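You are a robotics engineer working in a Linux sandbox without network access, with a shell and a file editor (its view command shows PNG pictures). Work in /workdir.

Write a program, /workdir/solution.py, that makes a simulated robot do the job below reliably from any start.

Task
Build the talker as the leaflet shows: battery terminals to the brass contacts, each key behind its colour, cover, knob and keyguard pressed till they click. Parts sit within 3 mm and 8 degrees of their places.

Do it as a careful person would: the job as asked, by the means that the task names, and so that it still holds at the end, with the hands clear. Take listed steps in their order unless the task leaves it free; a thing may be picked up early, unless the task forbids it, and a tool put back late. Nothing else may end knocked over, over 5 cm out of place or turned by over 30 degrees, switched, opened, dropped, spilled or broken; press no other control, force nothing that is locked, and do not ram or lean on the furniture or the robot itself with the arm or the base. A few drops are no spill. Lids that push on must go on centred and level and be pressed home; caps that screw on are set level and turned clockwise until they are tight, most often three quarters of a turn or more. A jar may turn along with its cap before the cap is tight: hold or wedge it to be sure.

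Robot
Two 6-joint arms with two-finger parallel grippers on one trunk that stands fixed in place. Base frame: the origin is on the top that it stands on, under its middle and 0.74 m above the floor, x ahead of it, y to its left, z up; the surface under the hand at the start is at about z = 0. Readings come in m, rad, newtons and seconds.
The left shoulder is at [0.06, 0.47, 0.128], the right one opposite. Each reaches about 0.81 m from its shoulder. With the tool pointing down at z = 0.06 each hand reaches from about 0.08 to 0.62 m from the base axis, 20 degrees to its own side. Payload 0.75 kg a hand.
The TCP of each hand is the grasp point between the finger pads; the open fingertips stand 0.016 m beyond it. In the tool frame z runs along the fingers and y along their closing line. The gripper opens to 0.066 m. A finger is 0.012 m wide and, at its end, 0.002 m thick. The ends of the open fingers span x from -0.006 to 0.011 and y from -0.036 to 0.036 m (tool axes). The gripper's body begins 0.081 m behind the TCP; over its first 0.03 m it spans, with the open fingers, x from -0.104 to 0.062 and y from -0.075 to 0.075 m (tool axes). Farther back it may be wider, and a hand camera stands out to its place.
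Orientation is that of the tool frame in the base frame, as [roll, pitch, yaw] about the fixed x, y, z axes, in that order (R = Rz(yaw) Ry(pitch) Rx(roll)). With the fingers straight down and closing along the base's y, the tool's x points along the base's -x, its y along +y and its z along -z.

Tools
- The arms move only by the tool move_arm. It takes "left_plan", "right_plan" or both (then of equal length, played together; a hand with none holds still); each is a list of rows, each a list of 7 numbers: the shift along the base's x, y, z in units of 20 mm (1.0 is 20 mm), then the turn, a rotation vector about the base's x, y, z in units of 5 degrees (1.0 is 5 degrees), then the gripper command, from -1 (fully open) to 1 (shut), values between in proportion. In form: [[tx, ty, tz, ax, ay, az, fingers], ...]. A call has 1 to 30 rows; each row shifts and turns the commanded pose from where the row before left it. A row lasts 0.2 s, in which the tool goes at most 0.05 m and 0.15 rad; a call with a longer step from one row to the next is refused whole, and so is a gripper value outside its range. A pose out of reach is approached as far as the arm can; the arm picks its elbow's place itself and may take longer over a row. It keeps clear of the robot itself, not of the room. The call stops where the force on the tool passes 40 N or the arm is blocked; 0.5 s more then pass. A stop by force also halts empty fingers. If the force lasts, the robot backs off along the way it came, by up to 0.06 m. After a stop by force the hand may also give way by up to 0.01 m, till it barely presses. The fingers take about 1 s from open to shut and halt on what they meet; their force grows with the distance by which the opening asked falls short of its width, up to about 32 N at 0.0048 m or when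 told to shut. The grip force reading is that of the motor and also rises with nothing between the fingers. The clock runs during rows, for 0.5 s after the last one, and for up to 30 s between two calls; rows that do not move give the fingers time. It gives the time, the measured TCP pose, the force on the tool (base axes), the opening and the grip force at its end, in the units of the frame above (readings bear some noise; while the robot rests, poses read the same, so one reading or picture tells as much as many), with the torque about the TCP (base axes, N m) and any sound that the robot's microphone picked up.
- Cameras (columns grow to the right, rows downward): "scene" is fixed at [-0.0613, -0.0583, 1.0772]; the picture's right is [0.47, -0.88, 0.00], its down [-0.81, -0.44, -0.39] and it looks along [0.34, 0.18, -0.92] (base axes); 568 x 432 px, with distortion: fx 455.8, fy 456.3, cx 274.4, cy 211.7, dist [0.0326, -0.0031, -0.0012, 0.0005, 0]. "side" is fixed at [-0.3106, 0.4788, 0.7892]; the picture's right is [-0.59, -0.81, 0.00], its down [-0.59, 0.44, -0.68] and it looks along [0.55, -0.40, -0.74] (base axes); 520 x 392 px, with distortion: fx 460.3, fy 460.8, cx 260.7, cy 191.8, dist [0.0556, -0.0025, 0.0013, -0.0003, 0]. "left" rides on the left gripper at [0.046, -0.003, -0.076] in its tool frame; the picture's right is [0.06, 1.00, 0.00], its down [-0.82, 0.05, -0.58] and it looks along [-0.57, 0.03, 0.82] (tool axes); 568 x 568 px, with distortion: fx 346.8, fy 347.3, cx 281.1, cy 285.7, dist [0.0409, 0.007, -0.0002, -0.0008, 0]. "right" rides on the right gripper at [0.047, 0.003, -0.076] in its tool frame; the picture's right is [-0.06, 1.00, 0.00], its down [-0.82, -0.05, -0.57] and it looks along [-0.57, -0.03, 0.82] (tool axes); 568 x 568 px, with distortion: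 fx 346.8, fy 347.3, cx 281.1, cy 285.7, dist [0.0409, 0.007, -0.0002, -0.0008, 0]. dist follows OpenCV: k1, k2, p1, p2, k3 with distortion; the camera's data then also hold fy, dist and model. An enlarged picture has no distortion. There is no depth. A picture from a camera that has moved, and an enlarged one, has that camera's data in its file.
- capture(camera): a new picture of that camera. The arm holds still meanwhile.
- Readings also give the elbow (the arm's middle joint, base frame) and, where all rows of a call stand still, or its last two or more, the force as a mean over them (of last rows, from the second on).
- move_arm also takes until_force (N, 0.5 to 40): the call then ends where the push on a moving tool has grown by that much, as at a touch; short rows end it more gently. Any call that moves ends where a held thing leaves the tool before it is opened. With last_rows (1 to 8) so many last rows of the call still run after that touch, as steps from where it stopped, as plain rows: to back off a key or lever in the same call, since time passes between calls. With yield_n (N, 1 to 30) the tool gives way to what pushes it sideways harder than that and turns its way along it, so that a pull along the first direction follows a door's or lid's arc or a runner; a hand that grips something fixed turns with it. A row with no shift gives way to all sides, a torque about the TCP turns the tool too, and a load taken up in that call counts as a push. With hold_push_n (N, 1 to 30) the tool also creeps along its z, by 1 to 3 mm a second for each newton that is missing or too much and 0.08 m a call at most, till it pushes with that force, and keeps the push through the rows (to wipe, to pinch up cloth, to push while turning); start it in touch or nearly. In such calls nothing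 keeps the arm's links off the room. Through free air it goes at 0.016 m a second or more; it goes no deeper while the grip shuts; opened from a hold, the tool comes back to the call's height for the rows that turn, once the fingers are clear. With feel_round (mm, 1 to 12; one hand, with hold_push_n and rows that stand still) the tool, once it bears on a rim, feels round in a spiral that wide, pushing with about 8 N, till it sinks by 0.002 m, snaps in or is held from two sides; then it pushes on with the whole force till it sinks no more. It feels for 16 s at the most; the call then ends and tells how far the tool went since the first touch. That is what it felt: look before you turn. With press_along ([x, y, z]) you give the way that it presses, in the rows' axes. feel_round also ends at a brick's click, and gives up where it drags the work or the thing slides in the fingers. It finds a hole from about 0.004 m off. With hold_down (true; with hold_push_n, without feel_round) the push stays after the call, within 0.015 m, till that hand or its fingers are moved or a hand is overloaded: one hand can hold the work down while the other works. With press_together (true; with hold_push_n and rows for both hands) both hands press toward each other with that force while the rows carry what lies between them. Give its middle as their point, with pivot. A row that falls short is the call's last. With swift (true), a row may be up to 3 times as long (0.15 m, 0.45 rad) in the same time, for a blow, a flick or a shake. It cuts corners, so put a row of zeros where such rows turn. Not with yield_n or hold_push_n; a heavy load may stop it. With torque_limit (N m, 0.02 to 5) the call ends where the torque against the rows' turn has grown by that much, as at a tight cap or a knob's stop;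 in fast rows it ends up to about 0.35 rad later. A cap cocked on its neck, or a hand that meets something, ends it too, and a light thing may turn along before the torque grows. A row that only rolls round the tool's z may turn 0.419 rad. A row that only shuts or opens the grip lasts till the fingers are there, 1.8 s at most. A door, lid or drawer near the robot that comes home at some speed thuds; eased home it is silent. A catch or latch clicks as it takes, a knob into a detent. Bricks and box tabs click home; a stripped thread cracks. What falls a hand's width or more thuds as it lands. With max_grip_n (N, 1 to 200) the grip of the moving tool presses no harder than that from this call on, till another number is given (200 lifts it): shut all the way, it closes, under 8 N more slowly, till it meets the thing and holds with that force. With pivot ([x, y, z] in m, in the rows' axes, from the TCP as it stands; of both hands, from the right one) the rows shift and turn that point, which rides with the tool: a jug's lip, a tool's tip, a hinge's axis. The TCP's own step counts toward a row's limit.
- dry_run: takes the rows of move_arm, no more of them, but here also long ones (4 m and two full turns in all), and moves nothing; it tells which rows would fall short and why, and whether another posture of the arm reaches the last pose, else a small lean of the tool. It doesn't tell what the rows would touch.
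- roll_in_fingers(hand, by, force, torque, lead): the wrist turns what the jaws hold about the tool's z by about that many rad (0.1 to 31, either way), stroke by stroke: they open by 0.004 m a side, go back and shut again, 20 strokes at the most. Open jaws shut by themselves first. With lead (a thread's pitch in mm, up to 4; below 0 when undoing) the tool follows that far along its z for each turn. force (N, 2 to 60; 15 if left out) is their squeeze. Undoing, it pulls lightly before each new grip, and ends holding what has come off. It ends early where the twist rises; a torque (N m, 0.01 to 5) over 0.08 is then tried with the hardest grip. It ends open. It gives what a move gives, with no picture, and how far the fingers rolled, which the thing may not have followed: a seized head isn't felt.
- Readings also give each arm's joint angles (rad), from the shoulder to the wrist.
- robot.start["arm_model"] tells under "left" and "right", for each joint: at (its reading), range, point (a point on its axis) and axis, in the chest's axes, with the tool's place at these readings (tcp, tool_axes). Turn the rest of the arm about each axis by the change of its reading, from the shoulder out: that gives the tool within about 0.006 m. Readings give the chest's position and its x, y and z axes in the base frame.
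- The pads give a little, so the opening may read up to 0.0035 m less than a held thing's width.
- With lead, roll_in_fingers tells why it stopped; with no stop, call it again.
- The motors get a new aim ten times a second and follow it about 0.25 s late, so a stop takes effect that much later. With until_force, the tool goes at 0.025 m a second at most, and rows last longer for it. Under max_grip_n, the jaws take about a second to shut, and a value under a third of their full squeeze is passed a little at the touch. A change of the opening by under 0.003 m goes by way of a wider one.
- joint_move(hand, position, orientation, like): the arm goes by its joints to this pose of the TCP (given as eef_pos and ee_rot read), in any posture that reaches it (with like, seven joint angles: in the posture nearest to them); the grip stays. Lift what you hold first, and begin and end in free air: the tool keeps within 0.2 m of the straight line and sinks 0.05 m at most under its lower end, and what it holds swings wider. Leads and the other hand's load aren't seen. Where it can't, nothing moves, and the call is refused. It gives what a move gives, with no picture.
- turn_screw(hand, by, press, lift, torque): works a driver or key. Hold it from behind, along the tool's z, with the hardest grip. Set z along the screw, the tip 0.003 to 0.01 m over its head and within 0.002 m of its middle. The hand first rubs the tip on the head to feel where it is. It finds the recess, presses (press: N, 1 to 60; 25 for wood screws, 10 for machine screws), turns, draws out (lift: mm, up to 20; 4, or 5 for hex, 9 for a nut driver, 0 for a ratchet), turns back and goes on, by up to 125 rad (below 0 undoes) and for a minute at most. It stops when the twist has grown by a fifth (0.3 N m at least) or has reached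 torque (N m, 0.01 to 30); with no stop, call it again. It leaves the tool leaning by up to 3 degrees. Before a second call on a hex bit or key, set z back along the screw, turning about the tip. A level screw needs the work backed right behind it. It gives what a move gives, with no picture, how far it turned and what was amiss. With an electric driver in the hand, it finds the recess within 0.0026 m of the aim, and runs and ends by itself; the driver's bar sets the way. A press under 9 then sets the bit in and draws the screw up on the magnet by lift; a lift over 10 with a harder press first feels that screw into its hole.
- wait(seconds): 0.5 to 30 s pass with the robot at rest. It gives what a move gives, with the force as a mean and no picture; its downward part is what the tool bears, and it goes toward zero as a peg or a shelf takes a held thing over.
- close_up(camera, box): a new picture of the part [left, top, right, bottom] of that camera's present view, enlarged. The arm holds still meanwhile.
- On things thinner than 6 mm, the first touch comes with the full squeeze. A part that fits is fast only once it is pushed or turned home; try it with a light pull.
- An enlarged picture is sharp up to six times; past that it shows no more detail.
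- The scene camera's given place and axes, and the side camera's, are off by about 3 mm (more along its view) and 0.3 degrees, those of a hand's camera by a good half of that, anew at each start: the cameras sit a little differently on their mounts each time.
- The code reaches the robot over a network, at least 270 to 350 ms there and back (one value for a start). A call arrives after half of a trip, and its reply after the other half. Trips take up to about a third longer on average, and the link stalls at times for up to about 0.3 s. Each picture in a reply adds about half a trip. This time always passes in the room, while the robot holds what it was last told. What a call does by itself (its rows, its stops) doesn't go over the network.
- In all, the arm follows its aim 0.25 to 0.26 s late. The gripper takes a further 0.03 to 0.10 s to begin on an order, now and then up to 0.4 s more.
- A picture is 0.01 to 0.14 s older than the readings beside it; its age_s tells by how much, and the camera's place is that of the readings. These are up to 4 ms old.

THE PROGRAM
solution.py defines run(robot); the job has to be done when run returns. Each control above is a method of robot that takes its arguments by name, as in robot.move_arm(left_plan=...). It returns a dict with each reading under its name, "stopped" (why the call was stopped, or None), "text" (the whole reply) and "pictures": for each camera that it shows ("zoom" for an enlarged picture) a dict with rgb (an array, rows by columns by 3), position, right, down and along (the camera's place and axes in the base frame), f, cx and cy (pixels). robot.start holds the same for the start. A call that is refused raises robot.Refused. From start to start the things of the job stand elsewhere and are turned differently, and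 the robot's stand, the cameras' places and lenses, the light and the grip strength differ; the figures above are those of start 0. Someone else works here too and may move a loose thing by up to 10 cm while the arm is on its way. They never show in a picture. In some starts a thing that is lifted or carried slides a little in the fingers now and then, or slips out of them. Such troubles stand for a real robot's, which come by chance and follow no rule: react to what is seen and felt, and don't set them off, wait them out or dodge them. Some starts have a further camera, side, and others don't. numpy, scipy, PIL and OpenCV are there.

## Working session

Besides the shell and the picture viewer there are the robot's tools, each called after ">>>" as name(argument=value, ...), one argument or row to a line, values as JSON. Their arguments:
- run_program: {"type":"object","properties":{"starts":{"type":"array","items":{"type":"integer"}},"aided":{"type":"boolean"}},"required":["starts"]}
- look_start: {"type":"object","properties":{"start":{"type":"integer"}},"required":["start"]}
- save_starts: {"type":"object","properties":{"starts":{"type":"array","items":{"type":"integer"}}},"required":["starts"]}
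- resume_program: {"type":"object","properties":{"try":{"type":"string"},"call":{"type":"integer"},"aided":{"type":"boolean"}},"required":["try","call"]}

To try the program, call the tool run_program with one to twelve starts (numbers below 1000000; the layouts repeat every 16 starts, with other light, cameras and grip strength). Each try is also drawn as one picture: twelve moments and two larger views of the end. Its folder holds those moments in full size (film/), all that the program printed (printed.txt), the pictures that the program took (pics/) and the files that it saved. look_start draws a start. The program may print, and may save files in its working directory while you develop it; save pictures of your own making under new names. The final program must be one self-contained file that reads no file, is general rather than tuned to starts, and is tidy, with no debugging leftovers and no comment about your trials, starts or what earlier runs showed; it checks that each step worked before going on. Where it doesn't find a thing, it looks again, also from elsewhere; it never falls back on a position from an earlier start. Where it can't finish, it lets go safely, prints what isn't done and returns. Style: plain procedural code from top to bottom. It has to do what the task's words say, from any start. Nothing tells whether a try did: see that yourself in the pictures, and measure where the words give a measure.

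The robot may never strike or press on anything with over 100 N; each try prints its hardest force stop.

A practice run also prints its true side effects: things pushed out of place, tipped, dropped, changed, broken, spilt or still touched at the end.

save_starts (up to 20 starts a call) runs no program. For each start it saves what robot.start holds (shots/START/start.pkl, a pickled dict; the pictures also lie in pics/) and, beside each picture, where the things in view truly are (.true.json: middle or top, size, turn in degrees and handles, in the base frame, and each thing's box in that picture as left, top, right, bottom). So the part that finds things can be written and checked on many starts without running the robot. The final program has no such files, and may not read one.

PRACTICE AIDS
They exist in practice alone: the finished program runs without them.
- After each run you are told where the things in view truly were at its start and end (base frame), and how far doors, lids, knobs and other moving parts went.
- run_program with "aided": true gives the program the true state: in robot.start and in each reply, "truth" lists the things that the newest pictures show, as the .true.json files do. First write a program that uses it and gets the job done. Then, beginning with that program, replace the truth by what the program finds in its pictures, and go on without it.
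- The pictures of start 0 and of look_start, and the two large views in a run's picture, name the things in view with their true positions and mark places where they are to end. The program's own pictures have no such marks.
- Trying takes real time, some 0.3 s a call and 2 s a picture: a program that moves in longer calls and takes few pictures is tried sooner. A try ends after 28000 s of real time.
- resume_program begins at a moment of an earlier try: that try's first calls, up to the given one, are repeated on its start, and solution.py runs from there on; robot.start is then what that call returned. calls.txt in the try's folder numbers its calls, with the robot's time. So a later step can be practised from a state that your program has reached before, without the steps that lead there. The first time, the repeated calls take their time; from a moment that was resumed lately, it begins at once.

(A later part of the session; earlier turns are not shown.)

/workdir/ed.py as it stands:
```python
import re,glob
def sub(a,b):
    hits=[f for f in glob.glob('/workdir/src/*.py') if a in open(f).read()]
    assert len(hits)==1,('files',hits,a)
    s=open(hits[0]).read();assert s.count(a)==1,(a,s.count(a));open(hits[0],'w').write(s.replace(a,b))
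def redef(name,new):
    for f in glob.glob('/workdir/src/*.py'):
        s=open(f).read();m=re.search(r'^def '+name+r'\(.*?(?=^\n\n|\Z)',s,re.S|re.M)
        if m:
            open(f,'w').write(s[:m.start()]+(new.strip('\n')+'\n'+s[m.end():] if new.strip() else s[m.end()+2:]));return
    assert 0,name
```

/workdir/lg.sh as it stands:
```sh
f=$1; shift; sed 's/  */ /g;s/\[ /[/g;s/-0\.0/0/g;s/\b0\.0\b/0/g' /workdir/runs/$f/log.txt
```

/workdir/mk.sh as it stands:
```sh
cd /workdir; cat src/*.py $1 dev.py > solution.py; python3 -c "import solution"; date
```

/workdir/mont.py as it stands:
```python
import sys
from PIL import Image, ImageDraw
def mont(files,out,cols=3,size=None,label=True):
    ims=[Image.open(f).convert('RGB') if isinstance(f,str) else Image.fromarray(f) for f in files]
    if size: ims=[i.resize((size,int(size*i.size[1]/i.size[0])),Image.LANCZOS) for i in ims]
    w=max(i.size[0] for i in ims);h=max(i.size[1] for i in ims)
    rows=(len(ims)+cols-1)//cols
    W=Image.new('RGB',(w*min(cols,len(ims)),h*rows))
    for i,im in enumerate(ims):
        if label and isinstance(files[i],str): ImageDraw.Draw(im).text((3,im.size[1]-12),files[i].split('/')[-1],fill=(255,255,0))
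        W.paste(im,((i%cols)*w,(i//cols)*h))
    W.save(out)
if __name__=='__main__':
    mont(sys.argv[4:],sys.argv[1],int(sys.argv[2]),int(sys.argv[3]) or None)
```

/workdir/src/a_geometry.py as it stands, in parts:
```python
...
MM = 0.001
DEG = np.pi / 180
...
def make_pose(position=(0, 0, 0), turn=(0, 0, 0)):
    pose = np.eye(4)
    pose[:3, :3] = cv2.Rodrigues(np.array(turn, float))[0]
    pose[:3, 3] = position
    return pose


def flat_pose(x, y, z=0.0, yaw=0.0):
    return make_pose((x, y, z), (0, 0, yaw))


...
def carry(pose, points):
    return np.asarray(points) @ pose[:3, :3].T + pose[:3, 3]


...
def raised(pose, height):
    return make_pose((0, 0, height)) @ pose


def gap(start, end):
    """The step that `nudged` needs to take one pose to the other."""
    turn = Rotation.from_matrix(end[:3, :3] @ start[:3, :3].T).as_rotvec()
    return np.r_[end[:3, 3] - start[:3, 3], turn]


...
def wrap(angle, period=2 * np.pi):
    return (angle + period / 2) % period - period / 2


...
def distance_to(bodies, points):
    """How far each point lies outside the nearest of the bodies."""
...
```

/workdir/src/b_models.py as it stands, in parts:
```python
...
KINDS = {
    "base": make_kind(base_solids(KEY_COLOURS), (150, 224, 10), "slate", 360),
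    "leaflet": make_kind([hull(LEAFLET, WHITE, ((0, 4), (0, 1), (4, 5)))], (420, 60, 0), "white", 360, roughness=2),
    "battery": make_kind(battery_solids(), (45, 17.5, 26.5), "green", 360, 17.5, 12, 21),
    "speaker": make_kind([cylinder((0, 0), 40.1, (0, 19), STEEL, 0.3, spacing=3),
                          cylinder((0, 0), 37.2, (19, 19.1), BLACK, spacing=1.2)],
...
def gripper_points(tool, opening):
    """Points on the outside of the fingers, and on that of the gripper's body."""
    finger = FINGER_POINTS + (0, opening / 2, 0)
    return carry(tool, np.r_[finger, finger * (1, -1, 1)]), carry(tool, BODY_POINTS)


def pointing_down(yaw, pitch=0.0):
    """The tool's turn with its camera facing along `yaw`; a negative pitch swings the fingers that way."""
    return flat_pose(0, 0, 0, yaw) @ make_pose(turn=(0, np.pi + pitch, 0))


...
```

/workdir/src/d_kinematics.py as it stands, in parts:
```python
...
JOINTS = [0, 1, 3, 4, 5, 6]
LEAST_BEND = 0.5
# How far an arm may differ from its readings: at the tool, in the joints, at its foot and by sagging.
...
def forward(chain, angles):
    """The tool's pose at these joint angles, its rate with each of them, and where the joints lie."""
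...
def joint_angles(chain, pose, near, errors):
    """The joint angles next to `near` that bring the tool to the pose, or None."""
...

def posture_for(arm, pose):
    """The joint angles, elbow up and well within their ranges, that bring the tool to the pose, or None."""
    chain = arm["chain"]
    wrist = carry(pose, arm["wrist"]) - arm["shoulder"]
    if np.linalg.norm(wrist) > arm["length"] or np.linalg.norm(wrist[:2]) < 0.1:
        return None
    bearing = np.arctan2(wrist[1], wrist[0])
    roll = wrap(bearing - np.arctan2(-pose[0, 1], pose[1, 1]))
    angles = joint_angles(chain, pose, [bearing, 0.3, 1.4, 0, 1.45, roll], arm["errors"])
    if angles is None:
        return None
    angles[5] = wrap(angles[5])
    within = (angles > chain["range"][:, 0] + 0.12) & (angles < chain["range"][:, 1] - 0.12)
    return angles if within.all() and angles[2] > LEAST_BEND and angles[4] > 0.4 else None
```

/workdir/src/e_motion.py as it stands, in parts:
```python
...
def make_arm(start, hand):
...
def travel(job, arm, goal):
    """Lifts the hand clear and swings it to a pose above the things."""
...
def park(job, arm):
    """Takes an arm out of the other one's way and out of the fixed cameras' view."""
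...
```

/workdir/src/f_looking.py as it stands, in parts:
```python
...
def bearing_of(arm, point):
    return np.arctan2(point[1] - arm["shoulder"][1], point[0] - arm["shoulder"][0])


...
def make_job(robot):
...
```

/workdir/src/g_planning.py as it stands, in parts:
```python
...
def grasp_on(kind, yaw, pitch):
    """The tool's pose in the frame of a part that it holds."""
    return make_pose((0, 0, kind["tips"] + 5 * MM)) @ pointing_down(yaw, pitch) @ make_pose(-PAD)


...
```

```bash
cd /workdir && bash lg.sh 013_start1 | tail -42 | cut -c1-170; ls runs/013_start1 runs/013_start1/film; tail -22 runs/013_start1/calls.txt | cut -c1-200
```

```text
 sight 294 red key True m 0.79 n 134 tool [0 0 0 0 0 0] thing [0.4 0 0.2 0] rest [0 -0.1 0.1 0 -0.1 0]
SEATED red key [0.4 0 0.2 0 -0.2 0]
PLAN keyguard 0.09 right 0
 travel 295 right [368.5 -261.6 104.0] miss [1.3 -0.3 0.7 -1.0 -1.6 -0.3] q [0.6 0.1 1.9 0 1.2 -1.0] t 619
 sight 296 keyguard True m 0.97 n 254 tool [-0.1 0 -0.2 0 0 0] thing [1.4 -0.8 0 0.1] rest [0 -0.1 0.6 0.1 0.1 0]
 creep 297 dz -39.1 z 62.9 miss [-1.3 -1.2 0.9 -0.1 -0.4 0.2] F [1.5 0.7 5.7]
 sight 298 keyguard True m 0.99 n 253 tool [0 0 -0.2 0 0 0] thing [0.2 -0.2 0 0] rest [0 -0.1 0.5 0.2 0.1 0]
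 creep 299 dz -25.1 z 35.3 miss [-0.8 -1.4 2.4 0.4 -0.3 0.2] F [2.1 0.4 4.3]
 creep 300 dz -1.0 z 32.3 miss [0.9 0.5 2.0 0.3 -0.4 -0.3] F [7.0 5.7 -1.1]
 creep 302 dz 88.0 z 113.4 miss [0.8 -1.1 6.5 0.7 -0.4 0] F [0.8 -0.1 -7.9]
 creep 303 dz 6.5 z 119.3 miss [-3.0 0.2 0.6 -0.2 -0.1 0.1] F [-0.8 0.8 -8.4]
 held 304 keyguard True m 0.88 n 189 [-0.7 0 -0.1 -0.2 -0.4 0.1] open 57.3
 travel 305 right [287.5 -19.6 119.8] miss [-1.7 -2.0 1.3 0.6 1.3 0] q [1.1 0.5 1.2 0 1.4 -0.5] t 637
 held 306 keyguard True m 0.92 n 219 [0 0 0 -0.1 0 -0.1] open 57.3
 sight 306 base True m 0.99 n 82 tool [-0.1 0.3 0.2 0 0 -0.1] thing [0 0 0 0] rest [0 0 -0.1 0 0 0]
 creep 307 dz -7.7 z 106.4 miss [-2.7 -1.2 4.4 0.3 -0.1 0.3] F [6.2 14.3 -1.7]
 creep 308 dz -31.0 z 79.1 miss [2.9 3.1 -3.7 -0.1 0 0.3] F [1.4 2.0 4.0]
 creep 309 dz -7.3 z 72.5 miss [2.1 0.1 -0.8 -0.2 -0.1 -0.2] F [-5.3 -11.4 -1.2]
 held 310 keyguard True m 0.97 n 230 [0.2 -0.1 -0.1 0 0 0] open 57.3
 sight 310 base False m 0.00 n 0 tool [0 0 0 0 0 0] thing [0 0 0 0] rest [0 0 0 0 0 0]
 sight 310 base False m 0.00 n 0 tool [0 0 0 0 0 0] thing [0 0 0 0] rest [0.4 0 0 0 0 -0.1]
 creep 311 dz -7.2 z 64.9 miss [-2.9 -0.8 0.3 -0.2 0 -0.1] F [-5.7 -11.2 -0.5]
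 creep 312 dz -1.0 z 64.7 miss [-1.8 -1.8 -0.8 -0.3 0.2 0.3] F [5.5 11.3 -0.1]
 creep 313 dz -1.0 z 63.2 miss [-0.4 -0.3 0.5 0 0.1 -0.1] F [5.8 12.7 0.1]
 creep 314 dz -9.0 z 56.7 miss [0.1 -0.2 -2.5 -0.1 0.1 -0.4] F [1.0 2.3 3.6]
 creep 315 dz -9.0 z 47.1 miss [0.1 -1.0 0.5 -0.1 -0.2 -0.1] F [1.3 2.0 4.3]
 creep 316 dz -7.0 z 42.9 miss [-0.7 -0.3 -2.8 -0.3 0.2 0] F [0.3 -1.6 11.2]
 creep 317 dz -3.0 z 42.6 miss [-0.6 -0.3 -2.7 -0.3 0.3 0] F [1.2 2.8 14.0]
 creep 318 dz -4.0 z 42.4 miss [-0.5 -0.3 -3.8 -0.4 0.3 0] F [2.5 5.3 19.6]
 !! 319 move_arm None ['heard: snap']
 creep 319 dz -4.0 z 42.3 miss [-0.5 -0.4 -3.9 -0.4 0.3 0.1] F [-4.5 -11.3 17.9]
SET keyguard 0.7 9.2 1
 !! 320 move_arm None ['heard: pop']
 !! 321 move_arm None ['heard: pop']
 creep 321 dz 61.6 z 84.5 miss [1.2 1.0 19.5 2.0 -0.8 -0.9] F [-0.2 -0.4 -6.6]
 creep 322 dz 19.5 z 105.9 miss [-0.3 0 -2.0 0.1 -0.3 -0.1] F [0.6 2.0 -4.9]
 travel 323 right [225.0 -68.9 119.2] miss [-2.0 -1.2 -8.1 -0.1 1.3 0.5] q [1.2 0.1 1.9 0 0.8 0] t 676
 sight 324 base True m 0.99 n 152 tool [0 0 0.1 0 0 0] thing [0 0 0 0] rest [0 0 0 0 0 0]
 sight 324 keyguard True m 0.95 n 178 tool [0 0 -0.2 0 0 0] thing [0.3 -0.1 1.3 -0.1] rest [-0.2 -0.5 0.8 0 0 0]
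SEATED keyguard [0.3 -0.1 1.3 -0.2 -0.1 -0.1]
 travel 325 right [300.1 -490.0 277.9] miss [-5.6 -2.5 -10.3 -0.3 1.1 0] q [-0.1 -0.4 1.8 0 1.7 -0.1] t 682
END 682
runs/013_start1:
calls.txt
film
film.png
log.txt
moves.pkl
pics
printed.txt
solution.py
views.pkl

runs/013_start1/film:
00_0s.png
01_53s.png
02_89s.png
03_126s.png
04_158s.png
05_196s.png
06_258s.png
07_318s.png
08_398s.png
09_497s.png
10_616s.png
11_755s.png
304 707.9 s capture
305 712.6 s move_arm
306 713.0 s capture
307 716.2 s move_arm
308 718.7 s move_arm
309 720.5 s move_arm
310 720.9 s capture
311 723.3 s move_arm
312 724.9 s move_arm
313 726.6 s move_arm
314 728.4 s move_arm
315 730.3 s move_arm
316 732.2 s move_arm
317 733.8 s move_arm
318 735.4 s move_arm
319 737.1 s move_arm
320 738.7 s move_arm
321 741.6 s move_arm
322 743.8 s move_arm
323 747.3 s move_arm
324 747.7 s capture
325 755.2 s move_arm
```

View /workdir/start0/pics/000_scene.png

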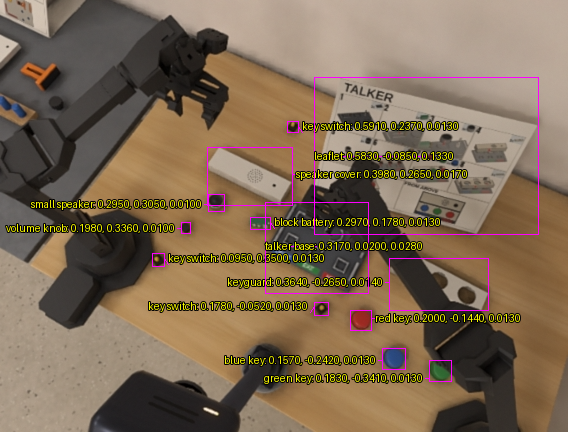

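```bash
cd /workdir && ls pics | head -30; ls runs/013_start1/pics | head -30; cat vw.py; cat lib.py | head -60
```

```text
scene_m0.png
scene_m1.png
000_left.json
000_left.png
000_right.json
000_right.png
000_scene.json
000_scene.png
000_side.json
000_side.png
002_left.json
002_left.png
005_right.json
005_right.png
006_zoom.json
006_zoom.png
007_zoom.json
007_zoom.png
008_zoom.json
008_zoom.png
009_zoom.json
009_zoom.png
010_zoom.json
010_zoom.png
011_zoom.json
011_zoom.png
012_zoom.json
012_zoom.png
013_zoom.json
013_zoom.png
014_zoom.json
014_zoom.png
from lib import *
import sys
def loadv(run): return pickle.load(open(f'runs/{run}/views.pkl','rb'))
def asview(e): return dict(image=e['image'].astype(np.float32),f=e['f'],centre=e['centre'],pose=e['pose'])
def oth(e): return [(KINDS[n]['solids'],p) for n,p in e['others'] if np.linalg.norm(p[:3,3]-e['fit'][:3,3])<0.3]+finger_bodies(e['tool'],e['opening'])
if __name__=='__main__':
    V=loadv(sys.argv[1]);ims=[];size=int(sys.argv[3])
    for a in sys.argv[4:]:
        i=int(a.rstrip('rcb'));E=[e for e in V if e['id']==i];e=E[0] if 'b' in a else E[-1];v=asview(e)
        crop=None;sc=1
        if 'c' in a:
            px=to_pixels(v,carry(e['fit'],np.concatenate([s['edges'][:,:3] for s in KINDS[e['name']]['solids']])));c=(px.min(0)+px.max(0))/2;r=min((px.max(0)-px.min(0)).max()/2+22,284);c=np.clip(c,r,568-r)
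            crop=[*(c-r),*(c+r)];sc=size/(2*r)
        v2=dict(v,image=255*(v['image']/255)**0.75)
        ims.append(overlay(v2,[] if 'r' in a else [(KINDS[e['name']]['solids'],e['fit'])],oth(e),sc,crop))
    mont.mont(ims,'pics/m.png',int(sys.argv[2]),size)
import glob,pickle,json,time
for _f in sorted(glob.glob('/workdir/src/*.py')):
    exec(compile(open(_f).read(),_f,'exec'))
from PIL import Image
import mont
np.set_printoptions(precision=2,suppress=True,linewidth=170)
def overlay(view,bodies,others=[],scale=1,crop=None):
    im=np.clip(view['image'],0,255).astype(np.uint8)
    im=cv2.resize(im,None,fx=scale,fy=scale,interpolation=cv2.INTER_CUBIC)
    for i,(s,p) in enumerate(bodies):
        e=visible_edges(view,s,p,others+[b for j,b in enumerate(bodies) if j!=i])
        if len(e['points'])==0: continue
        off,st=find_edges(view,e,p,2)
        px=(to_pixels(view,carry(p,e['points']))+0.5)*scale-0.5
        for q,o,t,ol in zip(px,off,st,e['crisp']>0.5):
            c=((0,255,0) if ol else (0,255,255)) if abs(o)<1.2 and t>3 else (255,0,255)
            cv2.circle(im,(int(q[0]*16),int(q[1]*16)),14,c,-1,cv2.LINE_AA,4)
    if crop is not None:
        im=im[max(0,int(crop[1]*scale)):int(crop[3]*scale),max(0,int(crop[0]*scale)):int(crop[2]*scale)]
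    return np.ascontiguousarray(im)
def read_pose_(r,h):
    return make_pose(r[h+'_eef_pos'],Rotation.from_euler('xyz',r[h+'_ee_rot']).as_rotvec())
def show(g): return np.r_[g[:3]*1000,g[3:]/DEG]
import os
if os.path.exists('/workdir/pics/m.png'): os.remove('/workdir/pics/m.png')
NAMES={'block battery':'battery','small speaker':'speaker','key switch':'switch','speaker cover':'cover','volume knob':'knob','talker base':'base'}
def plot(series,w=300,h=200,title=''):
    im=np.full((h,w,3),255,np.uint8);X=np.concatenate([s[0] for s in series]);Y=np.concatenate([s[1] for s in series])
    x0,x1,y0,y1=X.min(),X.max()+1e-9,Y.min(),Y.max()+1e-9
    P=lambda x,y:(int(8+(x-x0)/(x1-x0)*(w-16)),int(h-14-(y-y0)/(y1-y0)*(h-32)))
    if y0<0<y1: cv2.line(im,P(x0,0),P(x1,0),(200,200,200))
    for (x,y,l),c in zip(series,[(220,0,0),(0,0,220),(0,150,0),(200,120,0),(150,0,150),(0,150,150)]*3):
        pts=[P(a,b) for a,b in zip(x,y)]
        for p in pts: cv2.circle(im,p,2,c,-1)
        if l: cv2.polylines(im,[np.array(pts)],False,c)
    cv2.putText(im,f'{title} y[{y0:.2f},{y1:.2f}]',(2,11),0,0.36,(0,0,0));cv2.putText(im,f'x[{x0:.2f},{x1:.2f}]',(2,h-3),0,0.36,(0,0,0));cv2.rectangle(im,(0,0),(w-1,h-1),(0,0,0))
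    return im
```

```bash
cd /workdir && python3 vw.py 013_start1 3 520 306r 310r 324r
```

```text
(no output)
```

View /workdir/pics/m.png

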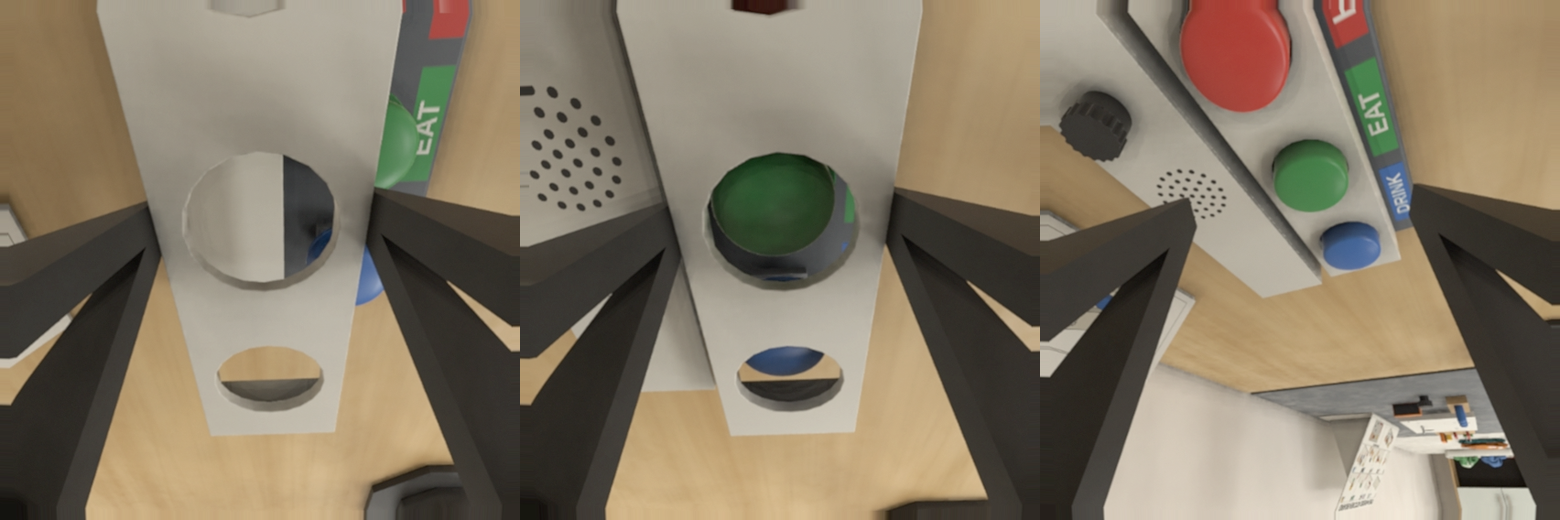

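```bash
cd /workdir && cat > exp14.py <<'EOF'


def run(robot):
    import pickle
    job = make_job(robot)
    for arm in sorted(job["arms"], key=lambda arm: -abs(arm["tool"][1, 3])):
        park(job, arm)
    arm = job["arms"][0]
    arm["asked opening"] = 36 * MM
    out = []
    for target in [(0.095, 0.35), (0.184, 0.445), (0.092, 0.336), (0.217, 0.451), (0.024, 0.093), (0.094, 0.013)]:
        p = np.array([*target, 0])
        b = bearing_of(arm, p)
        r = np.clip(np.linalg.norm(p[:2] - arm["shoulder"][:2]), 0.2, 0.28)
        travel(job, arm, make_pose((arm["shoulder"][0] + r * np.cos(b), arm["shoulder"][1] + r * np.sin(b), 0.12)) @ pointing_down(b))
        for yaw in range(0, 360, 30):
            for pitch in (-40, -20, 0, 20, 40):
                tool = flat_pose(*target) @ grasp_on(KINDS["switch"], b + yaw * DEG, pitch * DEG)
                qs = [posture_for(arm, raised(tool, h)) for h in (0.085, 0.04, 0.02, 0.01, 0)]
                if any(q is None for q in qs):
                    out.append((target, yaw, pitch, tool, None, None)); continue
                course = list(np.linspace(arm["angles"], qs[0], 4)) + qs[1:]
                poses = [forward(arm["chain"], q)[0] for q in course]
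                rows = [[*map(float, gap(a, c) / np.repeat([20 * MM, 5 * DEG], 3)), 1 - 2 * 36 / 66] for a, c in zip(poses, poses[1:])]
                rep = robot.dry_run(left_plan=rows)
                out.append((target, yaw, pitch, tool, qs, {k: v for k, v in rep.items() if k != 'pictures'}))
    pickle.dump((out, job["robot bodies"], arm["chain"]), open('dry.pkl', 'wb'))
EOF
bash mk.sh exp14.py
cat > t8.py <<'EOF'
from lib import *
st=pickle.load(open('shots/0/start.pkl','rb'))
arm=make_arm(st,'left');ch=arm['chain']
print(ch['range'],arm['length'],arm['wrist'],arm['shoulder'])
for e in np.arange(0,1.3,0.1):
    P=forward(ch,np.array([0,0.5,e,0,1.4,0]))[2];print(round(e,1),round(np.linalg.norm(P[4]-P[1])*1000,1),end=' | ')
EOF
python3 t8.py
```

```text
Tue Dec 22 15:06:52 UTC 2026
[[-3.05  3.05]
 [-1.82  1.22]
 [ 0.03  3.11]
 [-3.05  3.05]
 [-1.83  2.2 ]
 [-3.05  3.05]] 0.6058716462468391 [-0.   0.  -0.2] [0.06 0.47 0.13]
0.0 603.0 | 0.1 605.2 | 0.2 605.9 | 0.3 605.1 | 0.4 602.7 | 0.5 598.9 | 0.6 593.6 | 0.7 586.7 | 0.8 578.5 | 0.9 568.7 | 1.0 557.6 | 1.1 545.0 | 1.2 531.1 | 
```

>>> run_program(
  starts=[0],
  aided=true,
)

```text
start 0: the program ran to its end; ended at 88 s after 153 calls; force stops 0; side effects: none; picture: runs/014_start0/film.png
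truly, at the start (base frame, m): block battery middle [0.297, 0.178, 0.013], turned -71.0 degrees; small speaker middle [0.295, 0.305, 0.01], turned 171.0 degrees; key switch middle [0.591, 0.237, 0.013], turned -97.0 degrees; blue key middle [0.157, -0.242, 0.013], turned -92.0 degrees; key switch middle [0.178, -0.052, 0.013], turned 155.0 degrees; green key middle [0.183, -0.341, 0.013], turned -103.0 degrees; key switch middle [0.095, 0.35, 0.013], turned 150.0 degrees; red key middle [0.2, -0.144, 0.013], turned -109.0 degrees; speaker cover middle [0.398, 0.265, 0.017], turned -90.0 degrees; volume knob middle [0.198, 0.336, 0.01], turned 6.0 degrees; keyguard middle [0.364, -0.265, 0.014], turned -92.0 degrees; talker base middle [0.317, 0.02, 0.028], turned -90.0 degrees; leaflet middle [0.583, -0.085, 0.133], turned -79.0 degrees
truly, at the end (base frame, m): block battery middle [0.297, 0.178, 0.013], turned -71.0 degrees; small speaker middle [0.295, 0.305, 0.01], turned 171.0 degrees; key switch middle [0.591, 0.237, 0.013], turned -97.0 degrees; blue key middle [0.157, -0.242, 0.013], turned -92.0 degrees; key switch middle [0.178, -0.052, 0.013], turned 155.0 degrees; green key middle [0.183, -0.341, 0.013], turned -103.0 degrees; key switch middle [0.095, 0.35, 0.013], turned 150.0 degrees; red key middle [0.2, -0.144, 0.013], turned -109.0 degrees; speaker cover middle [0.398, 0.265, 0.017], turned -90.0 degrees; volume knob middle [0.198, 0.336, 0.01], turned 6.0 degrees; keyguard middle [0.364, -0.265, 0.014], turned -92.0 degrees; talker base middle [0.317, 0.02, 0.028], turned -90.0 degrees
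  travel(job, arm, make_pose((arm["shoulder"][0] + r * np.cos(b), arm["shoulder"][1] + r * np.sin(b), 0.12)) @ pointing_down(b))
    ~~~~~~^^^^^^^^^^^^^^^^^^^^^^^^^^^^^^^^^^^^^^^^^^^^^^^^^^^^^^^^^^^^^^^^^^^^^^^^^^^^^^^^^^^^^^^^^^^^^^^^^^^^^^^^^^^^^^^^^^^^^^^^
  File "solution.py", line 1478, in g
    pre = after(None, None, *a, **k); out = f(*a, **k); after(pre or True, out, *a, **k); return out
                                            ~^^^^^^^^^
  File "solution.py", line 890, in travel
    raise RuntimeError(f"the {arm['hand']} hand cannot reach")
RuntimeError: the left hand cannot reach
```

```bash
cd /workdir && cat runs/014_start0/log.txt | head -8 | cut -c1-200; python3 - <<'EOF'
from lib import *
st=pickle.load(open('shots/0/start.pkl','rb'))
arm=make_arm(st,'left');ch=arm['chain']
for r in (0.12,0.16,0.2,0.28,0.4):
  for b in (-1.66,-1.3,-0.1):
    pose=make_pose((arm["shoulder"][0] + r * np.cos(b), arm["shoulder"][1] + r * np.sin(b), 0.12)) @ pointing_down(b)
    print(r,b,posture_for(arm,pose),joint_angles(ch,pose,[b,0.3,1.4,0,1.45,0],arm['errors']))
EOF
```

```text
 travel 1 left [299.9 490.0 278.0] miss [ 1.5 -2.0 -1.6  0.3 -0.1 -0.1] q [-0.1 -0.4  1.8  0.0  1.7 -0.1] t 2
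 travel 3 right [ 299.9 -490.0  278.0] miss [ 0.5  1.6 -8.9 -1.3 -0.2  0.2] q [-0.1 -0.4  1.7  0.0  1.8 -0.1] t 6
 travel 4 left [116.0 278.0 120.0] miss [ 3.0  0.2 -0.6  0.1  0.1 -0.1] q [ 1.3 -0.5  2.4 -0.0  1.2  0.0] t 9
 travel 33 left [256.0 430.5 120.0] miss [ 2.6  1.4  3.3  0.1 -0.7  0.4] q [ 0.2 -0.5  2.4  0.0  1.2 -0.0] t 26
 travel 77 left [106.5 275.5 120.0] miss [-4.1  0.5 -4.5  0.8  0.3 -0.2] q [ 1.3 -0.5  2.4 -0.0  1.2 -0.0] t 46
 travel 106 left [258.5 446.0 120.0] miss [ 5.3 -0.8  5.3 -0.0 -1.0 -0.1] q [ 0.1 -0.5  2.4  0.0  1.2 -0.0] t 65
Traceback (most recent call last):
  File "solution.py", line 1509, in run
0.12 -1.66 None [-1.48 -1.92  2.57  0.    2.49  3.14]
0.12 -1.3 [ 1.3  -0.8   2.57  0.    1.37 -0.  ] [ 1.3  -0.8   2.57  0.    1.37 -0.  ]
0.12 -0.1 [ 0.1  -0.8   2.57  0.    1.37 -0.  ] [ 0.1  -0.8   2.57  0.    1.37 -0.  ]
0.16 -1.66 None [-1.48 -2.02  2.49  0.    2.67  3.14]
0.16 -1.3 [ 1.3  -0.62  2.49  0.    1.28 -0.  ] [ 1.3  -0.62  2.49  0.    1.28 -0.  ]
0.16 -0.1 [ 0.1  -0.62  2.49  0.    1.28 -0.  ] [ 0.1  -0.62  2.49  0.    1.28 -0.  ]
0.2 -1.66 None [-1.48 -2.08  2.39  0.    2.83  3.14]
0.2 -1.3 [ 1.3  -0.47  2.39  0.    1.22 -0.  ] [ 1.3  -0.47  2.39  0.    1.22 -0.  ]
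0.2 -0.1 [ 0.1  -0.47  2.39  0.    1.22 -0.  ] [ 0.1  -0.47  2.39  0.    1.22 -0.  ]
0.28 -1.66 None [-4.62 -0.19  2.15  0.    1.18 -0.  ]
0.28 -1.3 [ 1.3  -0.19  2.15  0.    1.18 -0.  ] [ 1.3  -0.19  2.15  0.    1.18 -0.  ]
0.28 -0.1 [ 0.1  -0.19  2.15  0.    1.18 -0.  ] [ 0.1  -0.19  2.15  0.    1.18 -0.  ]
0.4 -1.66 None [-4.62  0.19  1.69  0.    1.26 -0.  ]
0.4 -1.3 [ 1.3   0.19  1.69  0.    1.26 -0.  ] [ 1.3   0.19  1.69  0.    1.26 -0.  ]
0.4 -0.1 [ 0.1   0.19  1.69  0.    1.26 -0.  ] [ 0.1   0.19  1.69  0.    1.26 -0.  ]
```

```bash
cd /workdir && python3 - <<'EOF'
from lib import *
st=pickle.load(open('shots/0/start.pkl','rb'))
for h in ('left','right'):
  arm=make_arm(st,h);ch=arm['chain'];print(ch['axes'][0])
  for q in ([0.5,0.3,1.4,0,1.45,0],[0,0.3,1.4,0,1.45,0.5]):
    pose=forward(ch,np.array(q))[0];w=pose[:3,3]-arm['shoulder'];print(q,np.arctan2(w[1],w[0]),np.arctan2(-pose[0, 1], pose[1, 1]))
EOF
```

```text
[ 0.  0. -1.]
[0.5, 0.3, 1.4, 0, 1.45, 0] -0.5000857903883701 -0.49929161929216254
[0, 0.3, 1.4, 0, 1.45, 0.5] -3.3882362843232794e-05 0.5006935172518729
[0. 0. 1.]
[0.5, 0.3, 1.4, 0, 1.45, 0] 0.5001998780637845 0.4992201344796547
[0, 0.3, 1.4, 0, 1.45, 0.5] 4.600738055975039e-05 -0.5007657601260962
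```

```bash
cd /workdir && python3 - <<'EOF'
from ed import *
redef('posture_for','''
def posture_for(arm, pose):
    """The joint angles, elbow up and well within their ranges, that bring the tool to the pose, or None."""
    chain = arm["chain"]
    wrist = carry(pose, arm["wrist"]) - arm["shoulder"]
    if np.linalg.norm(wrist) > arm["length"] + 15 * MM or np.linalg.norm(wrist[:2]) < 0.08:
        return None
    bearing, sense = np.arctan2(wrist[1], wrist[0]), np.sign(chain["axes"][0, 2])
    roll = wrap(bearing - np.arctan2(-pose[0, 1], pose[1, 1]))
    angles = joint_angles(chain, pose, [sense * bearing, 0.3, 1.4, 0, 1.45, sense * roll], arm["errors"])
    if angles is None:
        return None
    angles[5] = wrap(angles[5])
    within = (angles > chain["range"][:, 0] + 0.06) & (angles < chain["range"][:, 1] - 0.06)
    return angles if within.all() and angles[2] > LEAST_BEND and angles[4] > 0.3 else None
''')
sub("LEAST_BEND = 0.5","LEAST_BEND = 0.4")
EOF
bash mk.sh exp14.py
```

```text
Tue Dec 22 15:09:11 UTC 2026
```

>>> run_program(
  starts=[0],
  aided=true,
)

```text
start 0: the program ran to its end; ended at 146 s after 301 calls; force stops 0; side effects: none; picture: runs/015_start0/film.png
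truly, at the start (base frame, m): block battery middle [0.297, 0.178, 0.013], turned -71.0 degrees; small speaker middle [0.295, 0.305, 0.01], turned 171.0 degrees; key switch middle [0.591, 0.237, 0.013], turned -97.0 degrees; blue key middle [0.157, -0.242, 0.013], turned -92.0 degrees; key switch middle [0.178, -0.052, 0.013], turned 155.0 degrees; green key middle [0.183, -0.341, 0.013], turned -103.0 degrees; key switch middle [0.095, 0.35, 0.013], turned 150.0 degrees; red key middle [0.2, -0.144, 0.013], turned -109.0 degrees; speaker cover middle [0.398, 0.265, 0.017], turned -90.0 degrees; volume knob middle [0.198, 0.336, 0.01], turned 6.0 degrees; keyguard middle [0.364, -0.265, 0.014], turned -92.0 degrees; talker base middle [0.317, 0.02, 0.028], turned -90.0 degrees; leaflet middle [0.583, -0.085, 0.133], turned -79.0 degrees
truly, at the end (base frame, m): block battery middle [0.297, 0.178, 0.013], turned -71.0 degrees; small speaker middle [0.295, 0.305, 0.01], turned 171.0 degrees; key switch middle [0.591, 0.237, 0.013], turned -97.0 degrees; blue key middle [0.157, -0.242, 0.013], turned -92.0 degrees; key switch middle [0.178, -0.052, 0.013], turned 155.0 degrees; green key middle [0.183, -0.341, 0.013], turned -103.0 degrees; key switch middle [0.095, 0.35, 0.013], turned 150.0 degrees; red key middle [0.2, -0.144, 0.013], turned -109.0 degrees; speaker cover middle [0.398, 0.265, 0.017], turned -90.0 degrees; volume knob middle [0.198, 0.336, 0.01], turned 6.0 degrees; keyguard middle [0.364, -0.265, 0.014], turned -92.0 degrees; talker base middle [0.317, 0.02, 0.028], turned -90.0 degrees
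```

```bash
cd /workdir && cat > t9.py <<'EOF'
from lib import *
import re
out,bodies,ch=pickle.load(open('runs/015_start0/dry.pkl','rb'))
rs=[o for o in out if o[5]]
print([k for k in rs[0][5]])
bad=[o for o in rs if 'every row' not in o[5]['text']]
print(len(rs),len(bad));
for b in bad[:2]: print(b[5]['text'][:600])
for t in dict.fromkeys(o[0] for o in out):
    print(t)
    for p in (-40,-20,0,20,40):
        s=''
        for o in out:
            if o[0]==t and o[2]==p:
                if not o[5]: s+='     -     ';continue
                f,b=gripper_points(o[3],0.036)
                m=re.findall(r'short by ([\d.]+)',o[5]['text'])
                s+=f" {'ok' if 'every row' in o[5]['text'] else 'XX'}{distance_to(bodies,f).min()*1000:4.0f}{distance_to(bodies,b).min()*1000:4.0f}"
        if 'X' in s or t[1]>.3: print(f'{p:4d}',s)
EOF
python3 t9.py
```

```text
['stopped', 'text', 'left hand would fall short', 'truth']
292 179
left hand would fall short: row 6, 7 (row 6: the arm would meet the robot's body; short by 0.009 m and 0.0 rad; no clear posture reaches the last pose from here; it does with the tool turned by [0.122, 0.227, 0.0] rad about the base axes)
left hand would fall short: row 4, 5, 6, 7 (row 4: the arm would meet the robot's body; short by 0.023 m and 0.0 rad; no clear posture reaches the last pose from here; it does with the tool turned by [0.524, 0.017, 0.0] rad about the base axes)
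(0.095, 0.35)
 -40      -          -      XX  -1 -32 XX  -0  -8 XX   2  38 ok   8  38     -      ok   8  38 XX   2  38 XX  -0  -8 XX  -1 -32     -     
 -20      -          -      XX   1 -34 XX   1 -17 XX   2   7 XX   8   0     -      XX   8   0 XX   2   7 XX   1 -17 XX   1 -34     -     
   0  XX  17   9 XX   7 -14 XX   3 -15 XX   3 -17 XX   3 -20 XX   7 -15     -      XX   7 -15 XX   3 -20 XX   3 -17 XX   3 -15 XX   7 -14
  20  ok  17  41 XX   7  28 XX   2  13 XX   1 -17 XX   1 -34     -          -          -      XX   1 -34 XX   1 -17 XX   2  13 XX   7  28
  40  ok  16  76 ok   7  67 XX   2  43 XX  -0  -4 XX  -1 -34     -          -          -      XX  -1 -34 XX  -0  -4 XX   2  43 ok   7  67
(0.184, 0.445)
 -40      -          -      XX   0 -31 XX   1  -6 XX   4  39 XX   9  39     -      ok   9  39 XX   4  39 XX   1  -6 XX   0 -31     -     
 -20      -          -      XX   1 -33 XX   2 -16 XX   4   8 XX  10   2     -      XX  10   2 XX   4   8 XX   2 -16 XX   1 -33     -     
   0  XX  19  11 XX   9 -13 XX   4 -13 XX   4 -16 XX   4 -19 XX   9 -14     -      XX   9 -14 XX   4 -19 XX   4 -16 XX   4 -13 XX   9 -13
  20  ok  19  43 XX   9  30 XX   3  15 XX   2 -16 XX   2 -33     -          -          -      XX   2 -33 XX   2 -16 XX   3  15 XX   9  30
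  40  ok  18  77 ok   9  69 XX   3  44 XX   1  -3 XX   1 -32     -          -          -      XX   1 -32 XX   1  -3 XX   3  44 XX   9  69
(0.092, 0.336)
 -40      -          -      XX   7 -23 XX  10   3 ok  15  47 ok  20  50     -      ok  20  50 ok  15  47 XX  10   3 XX   7 -23     -     
 -20      -      XX  15 -27 XX  11 -23 XX  12  -5 XX  14  18 ok  21  12     -      ok  21  12 XX  14  18 XX  12  -5 XX  11 -23 XX  15 -27
   0  ok  30  20 XX  19  -2 XX  12  -3 XX  13  -5 XX  13  -8 XX  19 -11     -      XX  19 -11 XX  13  -8 XX  13  -5 XX  12  -3 XX  19  -2
  20  ok  30  54 ok  20  40 XX  14  24 XX  12  -5 XX  10 -23 XX  15  -8     -      XX  15  -8 XX  10 -23 XX  12  -5 XX  14  24 ok  20  40
  40  ok  29  88 ok  20  80 ok  14  52 XX  10   6 XX   6 -21     -          -          -      XX   6 -21 XX  10   6 ok  14  52 ok  20  80
(0.217, 0.451)
 -40      -          -      XX  20  -5 XX  29  22 ok  35  63 ok  41  71     -      ok  41  71 ok  35  63 XX  29  22 XX  20  -5     -     
 -20  XX  43   6 XX  32  -9 XX  27  -4 ok  31  16 ok  34  35 ok  41  24     -      ok  41  24 ok  34  35 ok  31  16 XX  27  -4 XX  32  -9
   0  ok  50  38 ok  38  19 ok  31  17 ok  32  16 XX  31  12 ok  38  -3     -      ok  38  -3 XX  31  12 ok  32  16 ok  31  17 ok  38  19
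  20  ok  50  74 ok  40  60 ok  34  41 ok  31  16 XX  26  -5 XX  30  -4     -      XX  30  -4 XX  26  -5 ok  31  16 ok  34  41 ok  40  60
  40  ok  49 109 ok  40 100 ok  35  68 XX  29  24 XX  18  -5     -          -          -      XX  18  -5 XX  29  24 ok  35  68 ok  40 100
(0.024, 0.093)
 -40      -      ok  33  43 ok  25  42 ok  14  -4 XX   3  -9 XX   4 -12     -      XX   3  -6 XX   5 -15 ok  21  24 ok  31  43 ok  38  46
 -20  ok  43  -5 ok  30  14 ok  21  11 XX  15 -11 XX   9 -10 XX  21  -7     -      XX  12   0 XX  11 -13 ok  19  -6 ok  26  32 ok  39  -9
   0  XX  35  -8 ok  21   8 XX  16 -17 XX  18  -7 ok  19  13 ok  33  -3     -      ok  23  -1 ok  17 -13 XX  18  -7 ok  17   7 XX  30  -0
  20  XX  21 -14 XX   9  -1 XX  10 -17 ok  20  -0 ok  27  27 ok  38  42     -      ok  32  31 ok  21  17 XX  15 -12 XX   7 -12 XX  17  -4
  40  XX   4  -1 XX  -0  -4 XX   4 -17 ok  22  29 ok  30  68 ok  38  77     -      ok  32  72 ok  25  48 ok  14   0 XX   1 -11 XX   1 -12
(0.094, 0.013)
 -40      -      XX   3 -12 XX   3 -14 XX   9 -13 XX   3 -16     -          -          -      ok  33  43 ok  43  51 ok  35  44 ok  28  42
 -20  XX  18 -12 XX   8 -10 ok  13  -4 XX  25  -7 ok  16  -6 XX   8 -16     -      ok  21  18 ok  32   6 ok  44   2 ok  36  -4 ok  23  29
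   0  XX  18 -12 ok  16  -6 ok  25  -7 ok  38  15 ok  28  -8 ok  17   5     -      XX  15 -13 ok  22   9 XX  35  -3 ok  26   3 ok  16  -2
  20  XX  16 -12 ok  21  25 ok  33  33 ok  43  46 ok  35  37 ok  24  25     -      XX   7 -13 XX  10  -8 XX  21  -7 XX  14 -10 XX   6 -12
  40      -          -      ok  33  72 ok  42  80 ok  35  74 ok  28  63     -      XX   1 -15 XX   0 -13 XX   5   1 XX   1 -19     -     
```

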